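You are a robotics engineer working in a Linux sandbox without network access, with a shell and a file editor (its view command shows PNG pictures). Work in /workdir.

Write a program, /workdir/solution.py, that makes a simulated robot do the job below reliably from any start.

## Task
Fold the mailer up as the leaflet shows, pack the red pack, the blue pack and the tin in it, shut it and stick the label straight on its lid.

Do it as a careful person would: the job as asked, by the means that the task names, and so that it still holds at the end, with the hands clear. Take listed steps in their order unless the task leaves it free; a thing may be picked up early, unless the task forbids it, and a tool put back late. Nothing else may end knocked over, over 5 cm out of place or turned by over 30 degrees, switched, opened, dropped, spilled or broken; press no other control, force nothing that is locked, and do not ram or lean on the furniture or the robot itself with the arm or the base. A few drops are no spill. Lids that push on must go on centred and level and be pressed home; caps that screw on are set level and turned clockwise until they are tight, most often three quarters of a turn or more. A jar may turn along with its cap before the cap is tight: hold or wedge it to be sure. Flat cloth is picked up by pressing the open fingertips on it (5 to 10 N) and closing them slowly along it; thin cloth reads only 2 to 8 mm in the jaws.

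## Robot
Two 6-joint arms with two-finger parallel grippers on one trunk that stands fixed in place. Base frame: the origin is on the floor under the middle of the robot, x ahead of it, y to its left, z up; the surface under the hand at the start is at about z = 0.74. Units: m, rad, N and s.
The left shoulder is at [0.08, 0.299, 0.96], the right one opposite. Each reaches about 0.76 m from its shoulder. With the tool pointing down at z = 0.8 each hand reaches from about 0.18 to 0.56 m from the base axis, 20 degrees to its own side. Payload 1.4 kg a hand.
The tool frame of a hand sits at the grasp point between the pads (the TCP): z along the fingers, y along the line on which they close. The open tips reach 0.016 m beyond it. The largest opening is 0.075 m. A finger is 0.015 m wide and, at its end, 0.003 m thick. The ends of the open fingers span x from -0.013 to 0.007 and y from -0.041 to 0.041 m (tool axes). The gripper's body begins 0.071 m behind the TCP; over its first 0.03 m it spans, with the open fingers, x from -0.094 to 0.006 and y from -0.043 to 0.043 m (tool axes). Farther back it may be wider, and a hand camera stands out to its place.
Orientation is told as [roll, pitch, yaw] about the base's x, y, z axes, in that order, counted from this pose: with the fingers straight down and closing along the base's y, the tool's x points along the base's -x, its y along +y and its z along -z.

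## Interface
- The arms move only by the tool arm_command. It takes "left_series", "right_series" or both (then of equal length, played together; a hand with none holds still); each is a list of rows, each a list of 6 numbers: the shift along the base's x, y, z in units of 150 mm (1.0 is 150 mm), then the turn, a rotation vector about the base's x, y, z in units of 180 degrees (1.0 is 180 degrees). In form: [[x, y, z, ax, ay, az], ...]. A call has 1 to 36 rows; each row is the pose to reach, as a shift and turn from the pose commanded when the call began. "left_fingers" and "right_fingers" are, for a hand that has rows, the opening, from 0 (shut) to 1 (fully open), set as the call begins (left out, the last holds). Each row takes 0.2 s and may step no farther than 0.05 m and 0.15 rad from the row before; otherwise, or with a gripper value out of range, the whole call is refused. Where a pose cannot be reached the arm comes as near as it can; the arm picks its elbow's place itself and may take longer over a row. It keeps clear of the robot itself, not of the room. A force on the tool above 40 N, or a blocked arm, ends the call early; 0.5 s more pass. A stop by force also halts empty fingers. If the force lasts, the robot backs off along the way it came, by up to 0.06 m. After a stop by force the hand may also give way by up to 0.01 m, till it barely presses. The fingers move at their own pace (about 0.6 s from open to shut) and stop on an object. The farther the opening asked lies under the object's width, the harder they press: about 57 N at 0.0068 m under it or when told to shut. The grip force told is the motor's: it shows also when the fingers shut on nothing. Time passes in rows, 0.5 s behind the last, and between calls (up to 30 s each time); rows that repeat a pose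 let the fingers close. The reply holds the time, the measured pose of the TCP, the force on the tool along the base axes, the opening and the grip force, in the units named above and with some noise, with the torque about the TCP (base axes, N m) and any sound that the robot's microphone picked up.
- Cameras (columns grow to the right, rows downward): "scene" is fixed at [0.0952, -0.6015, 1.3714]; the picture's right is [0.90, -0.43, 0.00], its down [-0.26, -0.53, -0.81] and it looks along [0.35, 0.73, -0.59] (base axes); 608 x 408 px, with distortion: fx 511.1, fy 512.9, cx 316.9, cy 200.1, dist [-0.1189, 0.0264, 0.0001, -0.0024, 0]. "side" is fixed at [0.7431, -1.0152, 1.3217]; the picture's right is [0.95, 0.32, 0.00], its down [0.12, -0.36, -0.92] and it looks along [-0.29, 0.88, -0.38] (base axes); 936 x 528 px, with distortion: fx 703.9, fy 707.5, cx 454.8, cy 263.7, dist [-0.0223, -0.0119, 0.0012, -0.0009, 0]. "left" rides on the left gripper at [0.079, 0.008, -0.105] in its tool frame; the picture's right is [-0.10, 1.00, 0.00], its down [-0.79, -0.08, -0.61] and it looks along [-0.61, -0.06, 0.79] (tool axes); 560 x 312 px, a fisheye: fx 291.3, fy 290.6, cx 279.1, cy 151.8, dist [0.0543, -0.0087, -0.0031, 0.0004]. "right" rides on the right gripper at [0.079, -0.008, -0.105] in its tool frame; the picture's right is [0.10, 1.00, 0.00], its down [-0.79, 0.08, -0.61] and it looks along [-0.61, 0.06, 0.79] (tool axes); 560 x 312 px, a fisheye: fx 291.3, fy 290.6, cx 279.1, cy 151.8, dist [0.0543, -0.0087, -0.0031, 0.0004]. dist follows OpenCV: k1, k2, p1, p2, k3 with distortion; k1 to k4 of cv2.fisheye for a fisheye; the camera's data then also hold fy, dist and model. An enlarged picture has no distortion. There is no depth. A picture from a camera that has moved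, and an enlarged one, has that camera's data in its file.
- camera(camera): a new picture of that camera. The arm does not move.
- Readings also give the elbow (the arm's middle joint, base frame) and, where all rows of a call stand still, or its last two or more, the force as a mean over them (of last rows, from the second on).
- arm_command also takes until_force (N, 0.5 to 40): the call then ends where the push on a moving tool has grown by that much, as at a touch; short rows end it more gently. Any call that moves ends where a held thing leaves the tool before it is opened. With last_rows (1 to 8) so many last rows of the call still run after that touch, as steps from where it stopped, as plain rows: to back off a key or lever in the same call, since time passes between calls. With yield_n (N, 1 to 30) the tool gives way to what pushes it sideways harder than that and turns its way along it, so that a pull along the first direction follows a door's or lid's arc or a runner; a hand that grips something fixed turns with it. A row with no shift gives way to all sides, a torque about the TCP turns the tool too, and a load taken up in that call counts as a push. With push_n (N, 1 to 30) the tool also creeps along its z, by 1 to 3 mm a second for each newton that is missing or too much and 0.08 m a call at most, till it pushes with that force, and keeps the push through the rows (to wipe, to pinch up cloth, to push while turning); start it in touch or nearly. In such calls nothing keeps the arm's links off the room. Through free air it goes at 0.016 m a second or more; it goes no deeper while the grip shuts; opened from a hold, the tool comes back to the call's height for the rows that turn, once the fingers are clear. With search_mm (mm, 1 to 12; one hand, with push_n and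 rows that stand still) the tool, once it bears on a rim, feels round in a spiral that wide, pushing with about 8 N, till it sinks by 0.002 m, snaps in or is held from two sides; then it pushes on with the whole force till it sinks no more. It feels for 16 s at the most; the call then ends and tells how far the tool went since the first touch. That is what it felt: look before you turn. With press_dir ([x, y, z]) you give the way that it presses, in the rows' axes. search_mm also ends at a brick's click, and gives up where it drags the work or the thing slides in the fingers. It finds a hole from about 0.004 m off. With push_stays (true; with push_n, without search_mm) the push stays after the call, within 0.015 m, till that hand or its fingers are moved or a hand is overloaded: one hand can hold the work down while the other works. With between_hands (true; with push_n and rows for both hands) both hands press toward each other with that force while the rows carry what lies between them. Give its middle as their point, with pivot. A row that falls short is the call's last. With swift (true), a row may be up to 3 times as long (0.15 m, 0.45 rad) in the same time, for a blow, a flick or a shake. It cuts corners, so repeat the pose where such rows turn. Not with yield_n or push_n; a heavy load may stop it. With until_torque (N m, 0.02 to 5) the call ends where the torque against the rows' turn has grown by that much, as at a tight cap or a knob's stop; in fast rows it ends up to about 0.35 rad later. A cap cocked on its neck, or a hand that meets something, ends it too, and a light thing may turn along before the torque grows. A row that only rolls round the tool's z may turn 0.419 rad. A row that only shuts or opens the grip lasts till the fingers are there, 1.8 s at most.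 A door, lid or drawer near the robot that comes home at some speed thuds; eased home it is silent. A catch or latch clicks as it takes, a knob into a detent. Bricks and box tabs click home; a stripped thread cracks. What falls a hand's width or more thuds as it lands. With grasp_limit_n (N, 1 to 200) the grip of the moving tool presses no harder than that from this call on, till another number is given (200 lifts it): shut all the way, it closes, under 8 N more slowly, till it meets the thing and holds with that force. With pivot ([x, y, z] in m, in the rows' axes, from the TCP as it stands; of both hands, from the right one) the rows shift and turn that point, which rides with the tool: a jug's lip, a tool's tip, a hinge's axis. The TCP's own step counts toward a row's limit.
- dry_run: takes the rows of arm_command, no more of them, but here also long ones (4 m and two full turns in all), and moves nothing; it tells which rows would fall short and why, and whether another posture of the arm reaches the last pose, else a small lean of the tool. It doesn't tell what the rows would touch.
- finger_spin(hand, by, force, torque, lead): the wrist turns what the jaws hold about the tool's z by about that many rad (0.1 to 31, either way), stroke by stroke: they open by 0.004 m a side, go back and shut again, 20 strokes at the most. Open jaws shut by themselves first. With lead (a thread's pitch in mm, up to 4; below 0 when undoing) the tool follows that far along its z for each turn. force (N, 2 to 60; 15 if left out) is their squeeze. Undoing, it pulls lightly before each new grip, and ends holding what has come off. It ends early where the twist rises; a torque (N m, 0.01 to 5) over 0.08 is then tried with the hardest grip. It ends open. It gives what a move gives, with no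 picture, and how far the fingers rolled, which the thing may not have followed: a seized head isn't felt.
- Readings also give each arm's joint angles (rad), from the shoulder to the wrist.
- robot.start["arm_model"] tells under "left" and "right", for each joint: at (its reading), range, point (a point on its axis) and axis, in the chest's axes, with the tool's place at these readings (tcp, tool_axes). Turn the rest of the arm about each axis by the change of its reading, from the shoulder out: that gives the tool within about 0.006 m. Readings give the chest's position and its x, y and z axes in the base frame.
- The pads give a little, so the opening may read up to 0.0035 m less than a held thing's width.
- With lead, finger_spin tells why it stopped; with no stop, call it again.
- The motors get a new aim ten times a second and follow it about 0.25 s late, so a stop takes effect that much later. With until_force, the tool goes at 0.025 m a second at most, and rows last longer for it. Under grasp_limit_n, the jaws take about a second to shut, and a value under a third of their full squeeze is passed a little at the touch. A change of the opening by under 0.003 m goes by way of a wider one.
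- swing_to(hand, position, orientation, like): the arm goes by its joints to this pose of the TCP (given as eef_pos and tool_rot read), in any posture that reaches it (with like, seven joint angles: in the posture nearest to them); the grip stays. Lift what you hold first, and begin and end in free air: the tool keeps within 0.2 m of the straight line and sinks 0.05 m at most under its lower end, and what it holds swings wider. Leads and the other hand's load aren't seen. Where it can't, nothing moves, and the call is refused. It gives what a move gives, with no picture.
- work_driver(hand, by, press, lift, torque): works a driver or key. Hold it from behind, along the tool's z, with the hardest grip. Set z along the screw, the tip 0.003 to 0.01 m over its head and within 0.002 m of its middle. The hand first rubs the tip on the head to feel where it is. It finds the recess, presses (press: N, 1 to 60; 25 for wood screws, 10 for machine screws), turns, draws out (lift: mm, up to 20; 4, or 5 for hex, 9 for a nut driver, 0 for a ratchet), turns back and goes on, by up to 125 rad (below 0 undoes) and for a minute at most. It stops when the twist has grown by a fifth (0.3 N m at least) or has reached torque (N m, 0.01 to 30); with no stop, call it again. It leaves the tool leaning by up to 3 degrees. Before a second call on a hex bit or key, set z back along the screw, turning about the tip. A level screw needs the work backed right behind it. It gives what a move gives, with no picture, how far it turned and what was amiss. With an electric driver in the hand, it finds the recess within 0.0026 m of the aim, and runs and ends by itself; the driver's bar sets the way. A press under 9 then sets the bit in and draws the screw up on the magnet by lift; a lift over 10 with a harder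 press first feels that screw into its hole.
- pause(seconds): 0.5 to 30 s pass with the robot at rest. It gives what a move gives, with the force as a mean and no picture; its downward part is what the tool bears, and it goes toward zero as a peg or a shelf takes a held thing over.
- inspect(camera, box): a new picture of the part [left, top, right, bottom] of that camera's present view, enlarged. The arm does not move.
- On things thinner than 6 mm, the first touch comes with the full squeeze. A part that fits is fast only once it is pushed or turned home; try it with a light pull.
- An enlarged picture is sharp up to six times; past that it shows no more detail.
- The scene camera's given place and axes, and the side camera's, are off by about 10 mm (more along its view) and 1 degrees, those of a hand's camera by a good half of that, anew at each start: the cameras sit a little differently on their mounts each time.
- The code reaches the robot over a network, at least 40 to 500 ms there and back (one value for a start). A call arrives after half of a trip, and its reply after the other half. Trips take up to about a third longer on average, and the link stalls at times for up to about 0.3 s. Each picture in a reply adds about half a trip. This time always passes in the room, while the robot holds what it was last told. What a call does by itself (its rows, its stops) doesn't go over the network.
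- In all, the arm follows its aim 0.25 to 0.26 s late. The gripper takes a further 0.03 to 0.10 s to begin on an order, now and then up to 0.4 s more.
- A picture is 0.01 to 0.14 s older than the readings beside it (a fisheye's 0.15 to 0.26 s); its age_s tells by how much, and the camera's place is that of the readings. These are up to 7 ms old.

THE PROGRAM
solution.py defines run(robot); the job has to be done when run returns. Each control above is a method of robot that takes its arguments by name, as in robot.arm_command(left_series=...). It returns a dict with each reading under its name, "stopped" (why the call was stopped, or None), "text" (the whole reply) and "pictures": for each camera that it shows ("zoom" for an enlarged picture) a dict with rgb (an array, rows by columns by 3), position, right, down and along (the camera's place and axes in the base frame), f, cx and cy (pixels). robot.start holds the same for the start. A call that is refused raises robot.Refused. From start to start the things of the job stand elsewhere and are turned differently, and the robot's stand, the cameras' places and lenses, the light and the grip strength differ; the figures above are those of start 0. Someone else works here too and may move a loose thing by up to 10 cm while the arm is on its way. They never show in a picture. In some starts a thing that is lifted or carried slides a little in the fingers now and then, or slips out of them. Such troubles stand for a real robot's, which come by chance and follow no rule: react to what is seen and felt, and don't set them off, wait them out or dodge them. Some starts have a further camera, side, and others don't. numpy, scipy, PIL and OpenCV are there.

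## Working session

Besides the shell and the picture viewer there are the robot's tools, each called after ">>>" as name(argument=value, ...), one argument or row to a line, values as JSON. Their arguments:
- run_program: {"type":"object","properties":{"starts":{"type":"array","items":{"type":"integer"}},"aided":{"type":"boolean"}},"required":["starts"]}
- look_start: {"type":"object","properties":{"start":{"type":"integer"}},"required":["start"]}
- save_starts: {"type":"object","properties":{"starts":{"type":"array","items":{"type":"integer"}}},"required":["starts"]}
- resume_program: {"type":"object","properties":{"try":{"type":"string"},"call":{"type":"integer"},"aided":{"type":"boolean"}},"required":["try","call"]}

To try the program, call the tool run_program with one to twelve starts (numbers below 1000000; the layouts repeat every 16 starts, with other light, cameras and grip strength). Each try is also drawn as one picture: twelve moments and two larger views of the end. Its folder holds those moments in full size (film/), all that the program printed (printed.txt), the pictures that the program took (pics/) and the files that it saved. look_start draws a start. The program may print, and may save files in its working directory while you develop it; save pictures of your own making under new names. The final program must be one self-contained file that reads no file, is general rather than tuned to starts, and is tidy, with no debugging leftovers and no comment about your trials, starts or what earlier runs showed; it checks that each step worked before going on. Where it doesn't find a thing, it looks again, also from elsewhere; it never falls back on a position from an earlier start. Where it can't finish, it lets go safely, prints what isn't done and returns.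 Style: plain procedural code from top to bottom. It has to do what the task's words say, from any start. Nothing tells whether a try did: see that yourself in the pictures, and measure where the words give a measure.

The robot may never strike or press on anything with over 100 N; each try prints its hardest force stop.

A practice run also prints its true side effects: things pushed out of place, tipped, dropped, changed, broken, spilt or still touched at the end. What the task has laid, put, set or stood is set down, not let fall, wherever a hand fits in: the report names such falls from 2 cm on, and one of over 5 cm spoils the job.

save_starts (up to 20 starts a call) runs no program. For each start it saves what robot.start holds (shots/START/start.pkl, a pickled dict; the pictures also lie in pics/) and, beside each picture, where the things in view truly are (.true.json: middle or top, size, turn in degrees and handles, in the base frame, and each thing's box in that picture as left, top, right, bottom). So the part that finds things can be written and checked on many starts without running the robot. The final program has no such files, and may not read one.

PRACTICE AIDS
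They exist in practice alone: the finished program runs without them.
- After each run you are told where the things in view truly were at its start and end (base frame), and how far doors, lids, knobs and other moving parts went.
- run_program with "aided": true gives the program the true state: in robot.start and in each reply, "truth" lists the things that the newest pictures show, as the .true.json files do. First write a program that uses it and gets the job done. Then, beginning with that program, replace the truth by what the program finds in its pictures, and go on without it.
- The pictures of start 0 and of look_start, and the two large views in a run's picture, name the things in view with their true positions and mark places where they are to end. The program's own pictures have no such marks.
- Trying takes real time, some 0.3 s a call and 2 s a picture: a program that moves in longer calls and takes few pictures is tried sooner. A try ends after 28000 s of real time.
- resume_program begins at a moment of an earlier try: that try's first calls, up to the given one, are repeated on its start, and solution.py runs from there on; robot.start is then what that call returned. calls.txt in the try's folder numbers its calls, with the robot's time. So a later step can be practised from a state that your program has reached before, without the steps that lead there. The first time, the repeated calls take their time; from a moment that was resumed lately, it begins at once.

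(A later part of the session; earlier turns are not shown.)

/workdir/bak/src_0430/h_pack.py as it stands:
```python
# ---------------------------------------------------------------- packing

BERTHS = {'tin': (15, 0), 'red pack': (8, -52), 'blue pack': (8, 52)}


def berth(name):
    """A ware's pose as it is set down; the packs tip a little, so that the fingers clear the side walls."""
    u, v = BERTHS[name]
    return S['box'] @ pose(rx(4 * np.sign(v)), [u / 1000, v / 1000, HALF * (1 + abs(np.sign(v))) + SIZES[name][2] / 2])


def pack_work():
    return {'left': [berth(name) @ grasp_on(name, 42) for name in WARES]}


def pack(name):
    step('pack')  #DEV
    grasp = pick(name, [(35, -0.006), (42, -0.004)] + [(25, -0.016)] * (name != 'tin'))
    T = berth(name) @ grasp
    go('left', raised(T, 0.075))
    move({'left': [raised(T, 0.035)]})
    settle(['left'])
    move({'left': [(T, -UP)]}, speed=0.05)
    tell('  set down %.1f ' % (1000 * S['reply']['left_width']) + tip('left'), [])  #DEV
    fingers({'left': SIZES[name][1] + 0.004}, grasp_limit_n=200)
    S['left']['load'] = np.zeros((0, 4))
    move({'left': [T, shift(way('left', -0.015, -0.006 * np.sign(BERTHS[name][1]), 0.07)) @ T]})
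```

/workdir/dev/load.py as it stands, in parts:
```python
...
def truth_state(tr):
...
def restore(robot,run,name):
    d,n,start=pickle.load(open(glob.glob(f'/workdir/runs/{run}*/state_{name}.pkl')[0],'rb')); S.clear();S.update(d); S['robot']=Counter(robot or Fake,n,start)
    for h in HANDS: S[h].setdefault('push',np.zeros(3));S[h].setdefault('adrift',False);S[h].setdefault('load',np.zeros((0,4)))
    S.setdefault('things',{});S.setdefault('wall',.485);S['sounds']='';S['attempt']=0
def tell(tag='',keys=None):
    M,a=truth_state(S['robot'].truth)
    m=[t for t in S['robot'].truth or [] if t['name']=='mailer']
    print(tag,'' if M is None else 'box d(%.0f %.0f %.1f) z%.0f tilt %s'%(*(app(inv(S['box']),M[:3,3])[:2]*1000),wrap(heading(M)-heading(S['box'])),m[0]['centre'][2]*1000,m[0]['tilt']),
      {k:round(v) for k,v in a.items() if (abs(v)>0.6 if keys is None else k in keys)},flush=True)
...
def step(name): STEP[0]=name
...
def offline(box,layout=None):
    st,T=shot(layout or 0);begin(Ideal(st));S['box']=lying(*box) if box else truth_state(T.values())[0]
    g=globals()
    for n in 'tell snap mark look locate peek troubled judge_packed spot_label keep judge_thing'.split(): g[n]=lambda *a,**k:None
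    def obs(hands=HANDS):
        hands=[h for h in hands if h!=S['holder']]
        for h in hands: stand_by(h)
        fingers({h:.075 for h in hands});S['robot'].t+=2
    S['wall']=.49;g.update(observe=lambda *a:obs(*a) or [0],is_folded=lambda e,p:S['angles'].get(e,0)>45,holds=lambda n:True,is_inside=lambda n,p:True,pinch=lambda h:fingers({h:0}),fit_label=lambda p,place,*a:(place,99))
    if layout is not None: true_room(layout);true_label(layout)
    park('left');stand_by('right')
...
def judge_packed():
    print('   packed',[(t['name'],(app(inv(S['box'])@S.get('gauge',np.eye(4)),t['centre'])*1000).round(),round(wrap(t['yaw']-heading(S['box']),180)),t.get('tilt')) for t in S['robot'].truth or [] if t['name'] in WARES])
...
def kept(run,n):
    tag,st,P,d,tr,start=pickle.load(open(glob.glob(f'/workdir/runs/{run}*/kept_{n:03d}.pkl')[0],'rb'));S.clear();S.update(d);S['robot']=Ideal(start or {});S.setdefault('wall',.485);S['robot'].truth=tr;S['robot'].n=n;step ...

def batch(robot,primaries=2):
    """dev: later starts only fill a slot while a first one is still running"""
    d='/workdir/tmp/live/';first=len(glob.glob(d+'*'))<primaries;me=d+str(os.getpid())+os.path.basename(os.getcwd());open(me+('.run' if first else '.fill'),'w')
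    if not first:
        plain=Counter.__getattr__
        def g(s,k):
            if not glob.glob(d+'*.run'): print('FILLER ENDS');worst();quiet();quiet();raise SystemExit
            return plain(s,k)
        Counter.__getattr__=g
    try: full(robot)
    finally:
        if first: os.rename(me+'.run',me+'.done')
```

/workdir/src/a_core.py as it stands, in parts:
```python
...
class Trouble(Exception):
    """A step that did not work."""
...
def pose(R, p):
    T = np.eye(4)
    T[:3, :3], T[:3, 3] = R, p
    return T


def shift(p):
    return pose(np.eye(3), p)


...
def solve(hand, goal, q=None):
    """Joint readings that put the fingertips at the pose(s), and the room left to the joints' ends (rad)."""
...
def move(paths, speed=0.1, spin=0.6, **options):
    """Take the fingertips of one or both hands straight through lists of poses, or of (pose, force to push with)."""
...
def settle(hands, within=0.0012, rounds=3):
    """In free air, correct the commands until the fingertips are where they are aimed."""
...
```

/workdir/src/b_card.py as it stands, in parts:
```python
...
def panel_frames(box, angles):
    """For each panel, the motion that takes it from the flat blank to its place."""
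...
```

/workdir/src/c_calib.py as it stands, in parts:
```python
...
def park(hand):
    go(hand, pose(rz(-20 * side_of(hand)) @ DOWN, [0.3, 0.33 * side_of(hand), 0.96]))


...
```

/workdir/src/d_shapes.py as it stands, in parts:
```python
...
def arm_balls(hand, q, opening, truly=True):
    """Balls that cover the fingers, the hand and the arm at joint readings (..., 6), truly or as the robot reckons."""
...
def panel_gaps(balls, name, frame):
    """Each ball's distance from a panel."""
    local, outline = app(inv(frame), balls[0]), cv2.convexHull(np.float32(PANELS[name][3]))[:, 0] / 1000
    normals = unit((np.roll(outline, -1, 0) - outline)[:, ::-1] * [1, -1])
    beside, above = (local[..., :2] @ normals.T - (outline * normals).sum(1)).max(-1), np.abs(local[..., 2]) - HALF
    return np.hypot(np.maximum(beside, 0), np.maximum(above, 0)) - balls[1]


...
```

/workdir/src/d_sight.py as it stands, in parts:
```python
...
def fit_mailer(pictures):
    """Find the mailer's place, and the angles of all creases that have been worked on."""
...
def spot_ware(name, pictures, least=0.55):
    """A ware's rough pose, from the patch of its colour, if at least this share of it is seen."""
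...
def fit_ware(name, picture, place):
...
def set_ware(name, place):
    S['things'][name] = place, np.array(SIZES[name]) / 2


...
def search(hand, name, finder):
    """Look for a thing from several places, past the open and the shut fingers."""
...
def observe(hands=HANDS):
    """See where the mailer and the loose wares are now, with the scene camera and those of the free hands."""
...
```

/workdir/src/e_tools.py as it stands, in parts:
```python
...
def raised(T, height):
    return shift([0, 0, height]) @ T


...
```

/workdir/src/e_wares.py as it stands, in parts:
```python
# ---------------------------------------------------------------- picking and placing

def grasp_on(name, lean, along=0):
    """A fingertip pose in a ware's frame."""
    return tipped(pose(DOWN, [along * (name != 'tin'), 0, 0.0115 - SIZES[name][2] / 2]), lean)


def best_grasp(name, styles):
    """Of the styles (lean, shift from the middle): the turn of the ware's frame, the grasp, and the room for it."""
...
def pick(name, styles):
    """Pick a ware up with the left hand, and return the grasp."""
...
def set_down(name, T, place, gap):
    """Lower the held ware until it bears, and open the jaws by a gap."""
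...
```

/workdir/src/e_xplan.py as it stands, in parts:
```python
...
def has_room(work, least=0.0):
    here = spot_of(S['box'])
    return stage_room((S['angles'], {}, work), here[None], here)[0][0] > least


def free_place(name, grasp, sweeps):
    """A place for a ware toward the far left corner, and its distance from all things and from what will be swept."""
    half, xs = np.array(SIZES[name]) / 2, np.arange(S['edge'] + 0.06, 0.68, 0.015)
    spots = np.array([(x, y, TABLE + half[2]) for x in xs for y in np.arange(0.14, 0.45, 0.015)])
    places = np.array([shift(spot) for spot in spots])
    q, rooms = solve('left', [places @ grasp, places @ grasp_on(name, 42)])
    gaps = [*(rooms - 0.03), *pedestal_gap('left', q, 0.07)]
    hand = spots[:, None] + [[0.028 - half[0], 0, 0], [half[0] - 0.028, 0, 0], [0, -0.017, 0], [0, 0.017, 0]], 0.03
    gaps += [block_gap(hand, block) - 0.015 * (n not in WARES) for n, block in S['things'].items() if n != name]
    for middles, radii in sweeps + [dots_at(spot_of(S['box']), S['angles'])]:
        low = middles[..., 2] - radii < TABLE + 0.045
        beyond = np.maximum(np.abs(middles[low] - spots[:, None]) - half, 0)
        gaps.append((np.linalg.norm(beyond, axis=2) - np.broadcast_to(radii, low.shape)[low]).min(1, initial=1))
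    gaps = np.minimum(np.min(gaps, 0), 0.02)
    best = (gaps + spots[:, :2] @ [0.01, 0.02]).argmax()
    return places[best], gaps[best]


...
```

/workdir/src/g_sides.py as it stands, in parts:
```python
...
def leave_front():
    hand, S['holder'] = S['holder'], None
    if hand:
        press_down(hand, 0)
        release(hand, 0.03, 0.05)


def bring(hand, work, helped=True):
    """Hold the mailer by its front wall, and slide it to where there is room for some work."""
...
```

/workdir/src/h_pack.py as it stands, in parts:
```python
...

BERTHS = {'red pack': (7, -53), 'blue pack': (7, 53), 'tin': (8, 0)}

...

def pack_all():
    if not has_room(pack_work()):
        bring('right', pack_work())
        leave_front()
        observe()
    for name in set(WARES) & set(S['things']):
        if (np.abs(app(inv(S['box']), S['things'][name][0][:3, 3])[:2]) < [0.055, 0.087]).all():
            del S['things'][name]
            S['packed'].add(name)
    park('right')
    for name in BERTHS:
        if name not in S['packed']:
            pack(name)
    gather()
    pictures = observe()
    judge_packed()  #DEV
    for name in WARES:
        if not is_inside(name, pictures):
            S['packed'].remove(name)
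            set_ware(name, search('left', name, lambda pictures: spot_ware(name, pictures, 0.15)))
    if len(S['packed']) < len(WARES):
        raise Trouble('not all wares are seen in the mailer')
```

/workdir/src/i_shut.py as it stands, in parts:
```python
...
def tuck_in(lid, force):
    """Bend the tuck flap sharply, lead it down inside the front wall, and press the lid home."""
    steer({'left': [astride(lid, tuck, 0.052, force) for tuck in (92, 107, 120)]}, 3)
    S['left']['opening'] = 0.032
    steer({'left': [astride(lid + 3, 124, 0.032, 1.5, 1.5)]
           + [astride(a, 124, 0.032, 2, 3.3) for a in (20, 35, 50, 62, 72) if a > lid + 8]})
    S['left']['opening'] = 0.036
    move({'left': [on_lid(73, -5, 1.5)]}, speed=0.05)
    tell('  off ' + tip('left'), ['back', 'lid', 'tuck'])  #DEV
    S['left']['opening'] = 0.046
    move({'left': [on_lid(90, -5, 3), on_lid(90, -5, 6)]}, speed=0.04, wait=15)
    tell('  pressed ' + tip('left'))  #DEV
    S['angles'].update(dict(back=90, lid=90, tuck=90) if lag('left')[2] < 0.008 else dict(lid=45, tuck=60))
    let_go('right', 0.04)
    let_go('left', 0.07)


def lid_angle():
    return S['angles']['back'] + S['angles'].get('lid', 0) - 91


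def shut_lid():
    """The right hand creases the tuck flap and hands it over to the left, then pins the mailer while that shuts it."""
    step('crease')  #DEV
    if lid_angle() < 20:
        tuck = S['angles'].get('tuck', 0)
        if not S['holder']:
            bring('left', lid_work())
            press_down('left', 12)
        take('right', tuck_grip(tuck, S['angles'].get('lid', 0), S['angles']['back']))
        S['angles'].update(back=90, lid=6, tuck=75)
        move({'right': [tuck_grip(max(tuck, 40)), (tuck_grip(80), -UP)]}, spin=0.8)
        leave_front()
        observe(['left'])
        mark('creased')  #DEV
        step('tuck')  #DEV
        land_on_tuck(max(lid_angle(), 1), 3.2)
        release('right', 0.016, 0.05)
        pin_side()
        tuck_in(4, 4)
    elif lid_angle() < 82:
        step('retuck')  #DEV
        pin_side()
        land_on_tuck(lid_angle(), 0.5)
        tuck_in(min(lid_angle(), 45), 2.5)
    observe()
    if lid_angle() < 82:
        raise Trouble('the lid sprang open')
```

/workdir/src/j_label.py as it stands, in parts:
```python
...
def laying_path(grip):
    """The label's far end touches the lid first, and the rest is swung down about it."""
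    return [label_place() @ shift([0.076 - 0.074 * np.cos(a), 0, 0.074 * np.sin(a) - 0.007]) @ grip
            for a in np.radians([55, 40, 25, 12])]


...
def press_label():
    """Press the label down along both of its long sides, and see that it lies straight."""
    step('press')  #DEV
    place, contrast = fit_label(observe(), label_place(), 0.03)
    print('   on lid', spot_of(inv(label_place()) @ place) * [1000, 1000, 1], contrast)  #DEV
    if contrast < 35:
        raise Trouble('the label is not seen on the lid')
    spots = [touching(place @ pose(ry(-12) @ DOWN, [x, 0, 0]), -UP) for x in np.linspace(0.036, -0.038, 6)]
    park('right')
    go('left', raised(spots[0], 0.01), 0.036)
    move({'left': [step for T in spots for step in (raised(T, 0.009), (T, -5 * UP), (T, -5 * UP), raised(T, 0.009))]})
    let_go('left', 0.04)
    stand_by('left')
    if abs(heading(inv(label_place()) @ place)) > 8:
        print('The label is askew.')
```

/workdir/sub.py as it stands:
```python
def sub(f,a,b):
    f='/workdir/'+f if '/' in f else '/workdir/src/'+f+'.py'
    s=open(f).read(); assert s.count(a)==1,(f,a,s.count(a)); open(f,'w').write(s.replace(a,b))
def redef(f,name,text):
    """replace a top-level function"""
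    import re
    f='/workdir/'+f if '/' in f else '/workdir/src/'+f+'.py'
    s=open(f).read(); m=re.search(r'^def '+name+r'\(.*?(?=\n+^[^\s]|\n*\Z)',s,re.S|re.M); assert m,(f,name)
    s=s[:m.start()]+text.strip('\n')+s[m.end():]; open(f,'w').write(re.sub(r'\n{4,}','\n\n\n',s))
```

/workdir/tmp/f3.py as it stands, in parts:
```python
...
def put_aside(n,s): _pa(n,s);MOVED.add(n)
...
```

```bash
cd /workdir && nproc; grep -h "OBS.*tuck" runs/088_start2[57]/printed.txt; grep -n "def begin" -A16 src/c_calib.py; cat > tmp/s.py <<'EOF'
from sub import *
s=open('src/h_pack.py').read()
a=s.index('BERTHS =');b=s.index('def pack_all')
s=s[:a]+'''BERTHS = {'red pack': (rx(10), 8, 46, 46), 'blue pack': (np.eye(3), 8, -10, -1), 'tin': (ry(-10) @ rz(-90), 3, -55, -44)}


def berth(name):
    """A ware's pose as it is lowered, and as it is set down beside the last; it tips so that the hand clears the card."""
    R, u, *places = BERTHS[name]
    return np.array([S['box'] @ pose(R, [u / 1000, v / 1000, HALF + np.abs(R[2]) @ SIZES[name] / 2]) for v in places])


def pack_work():
    return {'left': [berth(name)[0] @ grasp_on(name, *PACK_STYLES[name][1]) for name in WARES] + [gather_path(s)[2] for s in (1, -1)]}


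def is_inside(place):
    return place is not None and (np.abs(app(inv(S['box']), place[:3, 3])[:2]) < [0.055, 0.087]).all()


def pack(name):
    step('pack')  #DEV
    if best_grasp(name, PACK_STYLES[name])[2] < -0.003:
        put_aside(name, [])
    poses = berth(name) @ pick(name, PACK_STYLES[name])
    go('left', shift(way('left', -0.018, 0, 0.076)) @ poses[0])
    for aside in (0, -0.005, 0.01, -0.015, 0.02):
        lowered, T = poses = shift(way('left', 0, aside, 0)) @ poses
        move({'left': [raised(lowered, 0.03)]})
        settle(['left'])
        move({'left': [raised(lowered, 0.004)]}, speed=0.05)
        if lag('left')[2] < 0.007:
            break
    move({'left': [raised(T, 0.004)]}, speed=0.03)
    settle(['left'], 0.002, 1)
    set_down(name, T, berth(name)[1], 0.004)
    del S['things'][name]
    S['packed'].add(name)
    move({'left': [T, shift(way('left', -0.013, 0.07 * BERTHS[name][0][1, 2], 0.07)) @ T]})
    judge_packed()  #DEV


def gather_path(s):
    """The shut fingers reach down between a side wall and a ware, and push the ware clear of the wing's way."""
    return [(at('left', 9, s * v, w, 0, -40, -20 * s), way('left', 0, -s * force, 0))
            for v, w, force in ((70, 65, 0), (84, 32, 0), (85, 20, 0), (73, 20, 0.6), (73, 20, 0.6), (79, 24, 0), (70, 65, 0))]


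def gather(s):
    step('gather')  #DEV
    path = gather_path(s)
    go('left', path[0][0], 0)
    move({'left': path[1:2]})
    settle(['left'], 0.002, 1)
    move({'left': path[2:5]}, speed=0.03)
    tell('  gathered ' + tip('left'), []);judge_packed()  #DEV
    move({'left': path[5:]})


def reach_of(name, picture):
    """How far toward a side wall a packed ware is seen to reach."""
    place = spot_ware(name, [picture], 0.3)
    if place is None:
        return 0
    local = inv(S['box']) @ fit_ware(name, picture, raised(place, 2 * HALF))
    return abs(local[1, 3]) + (0.025 if name == 'tin' else np.abs(local[1, :3]) @ SIZES[name] / 2)


def pack_all():
    if not has_room(pack_work()):
        bring('right', pack_work())
        leave_front()
        observe()
    for name in set(WARES) & set(S['things']):
        if is_inside(S['things'][name][0]):
            del S['things'][name]
            S['packed'].add(name)
    park('right')
    for name in BERTHS:
        if name not in S['packed']:
            pack(name)
    pictures = observe()
    judge_packed()  #DEV
    for name in WARES:
        if not is_inside(spot_ware(name, pictures, 0.15)):
            S['packed'].remove(name)
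            set_ware(name, search('left', name, lambda pictures: spot_ware(name, pictures, 0.15)))
    if len(S['packed']) < len(WARES):
        raise Trouble('not all wares are seen in the mailer')
    for name, s, far_camera in 2 * [('tin', -1, 0), ('red pack', 1, 1)]:
        print('   reach', name, round(1000 * reach_of(name, pictures[far_camera]), 1))  #DEV
        if reach_of(name, pictures[far_camera]) > 0.0765:
            gather(s)
            pictures = observe()
'''
open('src/h_pack.py','w').write(s)
sub('e_wares','''picking and placing

''','''picking and placing

PACK_STYLES = {name: [(20, 0), (24, 0), (29, 0)] if name == 'tin' else [(35, -0.006), (42, -0.004), (25, -0.016)] for name in WARES}


''')
sub('e_xplan',"places @ grasp_on(name, 42)]","places @ grasp_on(name, *PACK_STYLES[name][1])]")
sub('i_shut',"""    S['angles'].update(dict(back=90, lid=90, tuck=90) if lag('left')[2] < 0.008 else dict(lid=45, tuck=60))
""","""    S['shut'] = lag('left')[2] < 0.008
    S['angles'].update(dict(back=90, lid=90, tuck=90) if S['shut'] else dict(lid=55, tuck=75))
""")
sub('i_shut',"""    return S['angles']['back'] + S['angles'].get('lid', 0) - 91
""","""    return min(S['angles']['back'] + S['angles'].get('lid', 0) - 91, 90 if S['shut'] else 72)
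""")
sub('i_shut',"the lid sprang open","the lid is not shut")
sub('j_label',"0.076 - 0.074","0.069 - 0.074")
sub('j_label',"""    move({'left': [step for T in spots for step in (raised(T, 0.009), (T, -5 * UP), (T, -5 * UP), raised(T, 0.009))]})""",
"""    move({'left': [step for T in spots for step in (raised(T, 0.007), T, (T, -2.5 * UP), (T, -5 * UP), (T, -5 * UP), raised(T, 0.007))]},
         speed=0.05)""")
EOF
PYTHONPATH=. python3 tmp/s.py
```

```text
2
OBS 408 crease err [3.1 1.8 0.2] 0.97 back=90/87 wingL=91/93 wingR=92/94 lid=11/14 tuck=73/73
OBS 441 tuck err [ 1.5  1.3 -0.6] 0.98 back=93/-178 wingL=91/93 wingR=92/93 lid=90/nan tuck=90/nan
OBS 470 press err [ 2.1  1.  -0.8] 0.81 back=99/-178 wingL=91/93 wingR=92/93 lid=93/nan tuck=90/nan
OBS 484 press err [ 1.4  1.4 -0.5] 0.81 back=99/-178 wingL=91/93 wingR=92/93 lid=93/nan tuck=90/nan
OBS 488 press err [ 1.4  1.3 -0.6] 0.81 back=99/-178 wingL=91/93 wingR=92/93 lid=93/nan tuck=90/nan
OBS 443 crease err [ 1.1 -0.2 -0.4] 0.96 back=86/85 wingL=89/93 wingR=92/95 lid=7/7 tuck=83/85
OBS 477 tuck err [ 1.1  1.  -0.3] 0.98 back=92/-178 wingL=89/91 wingR=92/95 lid=90/nan tuck=90/nan
OBS 504 press err [ 2.3 -0.1 -0.2] 0.81 back=97/-178 wingL=89/91 wingR=92/95 lid=88/nan tuck=91/nan
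158:def begin(robot):
159-    S.clear()
160-    S.update(robot=robot, reply=robot.start, fixed={}, gains={}, angles={}, things={}, sounds='',
161-             locked=set(), packed=set(), holder=None, attempt=0)
162-    for hand in HANDS:
163-        S[hand] = make_arm(robot.start, hand)
```

```bash
cd /workdir && sed -i "s/holder=None, attempt=0)/holder=None, shut=False, attempt=0)/" src/c_calib.py && sed -i "s/is_inside=lambda n,p:True/is_inside=lambda p:p is None,spot_ware=lambda *a:None,reach_of=lambda *a:.07/; s/obs(\*a) or \[0\]/obs(*a) or [0,0]/; s/S\['sounds'\]='';S\['attempt'\]=0/S['sounds']='';S['attempt']=0;S.setdefault('shut',False)/" dev/load.py && cat > tmp/w.py <<'EOF'
exec(open('/workdir/dev/load.py').read())
for run,n in(('088_start19',347),('088_start25',355),('088_start27',389)):
    P=kept(run,n);fit_mailer(P);M=truth_state(S['robot'].truth)[0];T={t['name']:t for t in S['robot'].truth}
    for w,c in(('red pack',0),('blue pack',1),('tin',0)):
        l=inv(M)@pose(rz(T[w]['yaw']),T[w]['centre'])
        print(w,round(1000*(abs(l[1,3])+(.025 if w=='tin' else np.abs(l[1,:3])@SIZES[w]/2))),round(1000*reach_of(w,P[c])),end=' | ')
    print()
offline((.39,.08,6),10);S['angles'].update({n:90 for n in PANELS if n not in('floor','lid','tuck','wing L','wing R')})
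for w in WARES:
  for st in PACK_STYLES[w]:
    P=berth(w)@grasp_on(w,*st);P=[shift(way('left', -0.018, 0, 0.076))@P[0],raised(P[0],.03),*P,shift(way('left', -0.013, 0.07 * BERTHS[w][0][1, 2], 0.07)) @ P[1]]
    q,r=solve('left',P);B=arm_balls('left',q,SIZES[w][1]+.002);F=panel_frames(S['box'],S['angles'])
    print(w,st,(np.degrees(r.min())).round(),{n:(panel_gaps(B,n,F[n]).min()*1000).round() for n in('front','back','lid','wing L','wing R','inner L','inner R')}.values())
EOF
python3 tmp/w.py | sed 's/np.float64//g'; (./off 3 > tmp/o3.txt & ./off 9 > tmp/o9.txt; wait); tail -n 5 tmp/o3.txt tmp/o9.txt | cut -c1-900
```

```text
red pack 73 79 | blue pack 87 86 | tin 30 28 | 
red pack 73 76 | blue pack 70 70 | tin 25 27 | 
red pack 72 77 | blue pack 73 76 | tin 26 26 | 
tin (20, 0) 59.0 dict_values([(7.0), (22.0), (10.0), (47.0), (14.0), (34.0), (9.0)])
tin (24, 0) 62.0 dict_values([(7.0), (22.0), (10.0), (46.0), (15.0), (24.0), (13.0)])
tin (29, 0) 58.0 dict_values([(6.0), (21.0), (10.0), (43.0), (16.0), (13.0), (18.0)])
red pack (35, -0.006) 50.0 dict_values([(14.0), (43.0), (16.0), (27.0), (50.0), (13.0), (70.0)])
red pack (42, -0.004) 45.0 dict_values([(8.0), (47.0), (27.0), (36.0), (70.0), (11.0), (69.0)])
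red pack (25, -0.016) 53.0 dict_values([(17.0), (43.0), (7.0), (20.0), (29.0), (14.0), (72.0)])
blue pack (35, -0.006) 52.0 dict_values([(16.0), (43.0), (16.0), (46.0), (38.0), (46.0), (35.0)])
blue pack (42, -0.004) 47.0 dict_values([(9.0), (47.0), (27.0), (55.0), (47.0), (42.0), (33.0)])
blue pack (25, -0.016) 58.0 dict_values([(19.0), (43.0), (7.0), (39.0), (28.0), (47.0), (37.0)])
==> tmp/o3.txt <==

L 3; round L 25 [28.4 4.8 -17. ] [31. 5. 6.]; back L 13 [31 5 6] [31 5 0] [33 10 6] [39 10 -6]; front L 18 [39 10 -6] [39 10 12] [39 10 6] [39 10 6]; side L 17 [39 10 6] [39 12 -6]; side R 18 [39 12 -6] [39 7 6]; roomiest pack L -3; aside blue pack [0.5 .41]; reach tin 70.0; reach red pack 70.0; reach tin 70.0; reach red pack 70.0; wing R 20 [39 7 6] [39 7 6]; roomiest wing R -13; wing L 7 [39 7 6] [39 -3 12]; roomiest label R -13; tight: tuck l/pedestal=-3 label r/pedestal=-5 label r/room=2 label r/feeder=-9; sim 670 cpu 45;
==> tmp/o9.txt <==

L 9; round L 20 [47.2 4.5 -132. ] [38. -0. .]; back L 14 [38 0 0] [40 0 -6] [40 0 -6] [40 0 -6]; front L 19 [40 0 -6] [40 0 6] [40 0 6] [42 0 6]; side L 20 [42 0 6] [42 0 6]; side R 20 [42 0 6] [42 0 6]; reach tin 70.0; reach red pack 70.0; reach tin 70.0; reach red pack 70.0; wing R 20 [42 0 6] [42 0 0]; roomiest wing R -4; wing L 2 [42 0 0] [40 2 6]; roomiest label R -4; tight: tuck l/pedestal=-4 label r/room=0 label r/feeder=-4; sim 669 cpu 38;
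```

```bash
cd /workdir && sed -i "s/> 0.0765:/> 0.077:/" src/h_pack.py && sed -i "s/first=len(glob.glob(d+'\*'))<primaries/first=all(time.time()-os.path.getmtime(f)<240 for f in glob.glob(d+'*'))/" dev/load.py && grep -n "first=all" dev/load.py | cut -c1-120; ./devsol 5; (sleep 400; top -bn1 | head -15 > tmp/top.txt) > /dev/null 2>&1 &
```

```text
197:    d='/workdir/tmp/live/';first=all(time.time()-os.path.getmtime(f)<240 for f in glob.glob(d+'*'));me=d+str(os.getp
```

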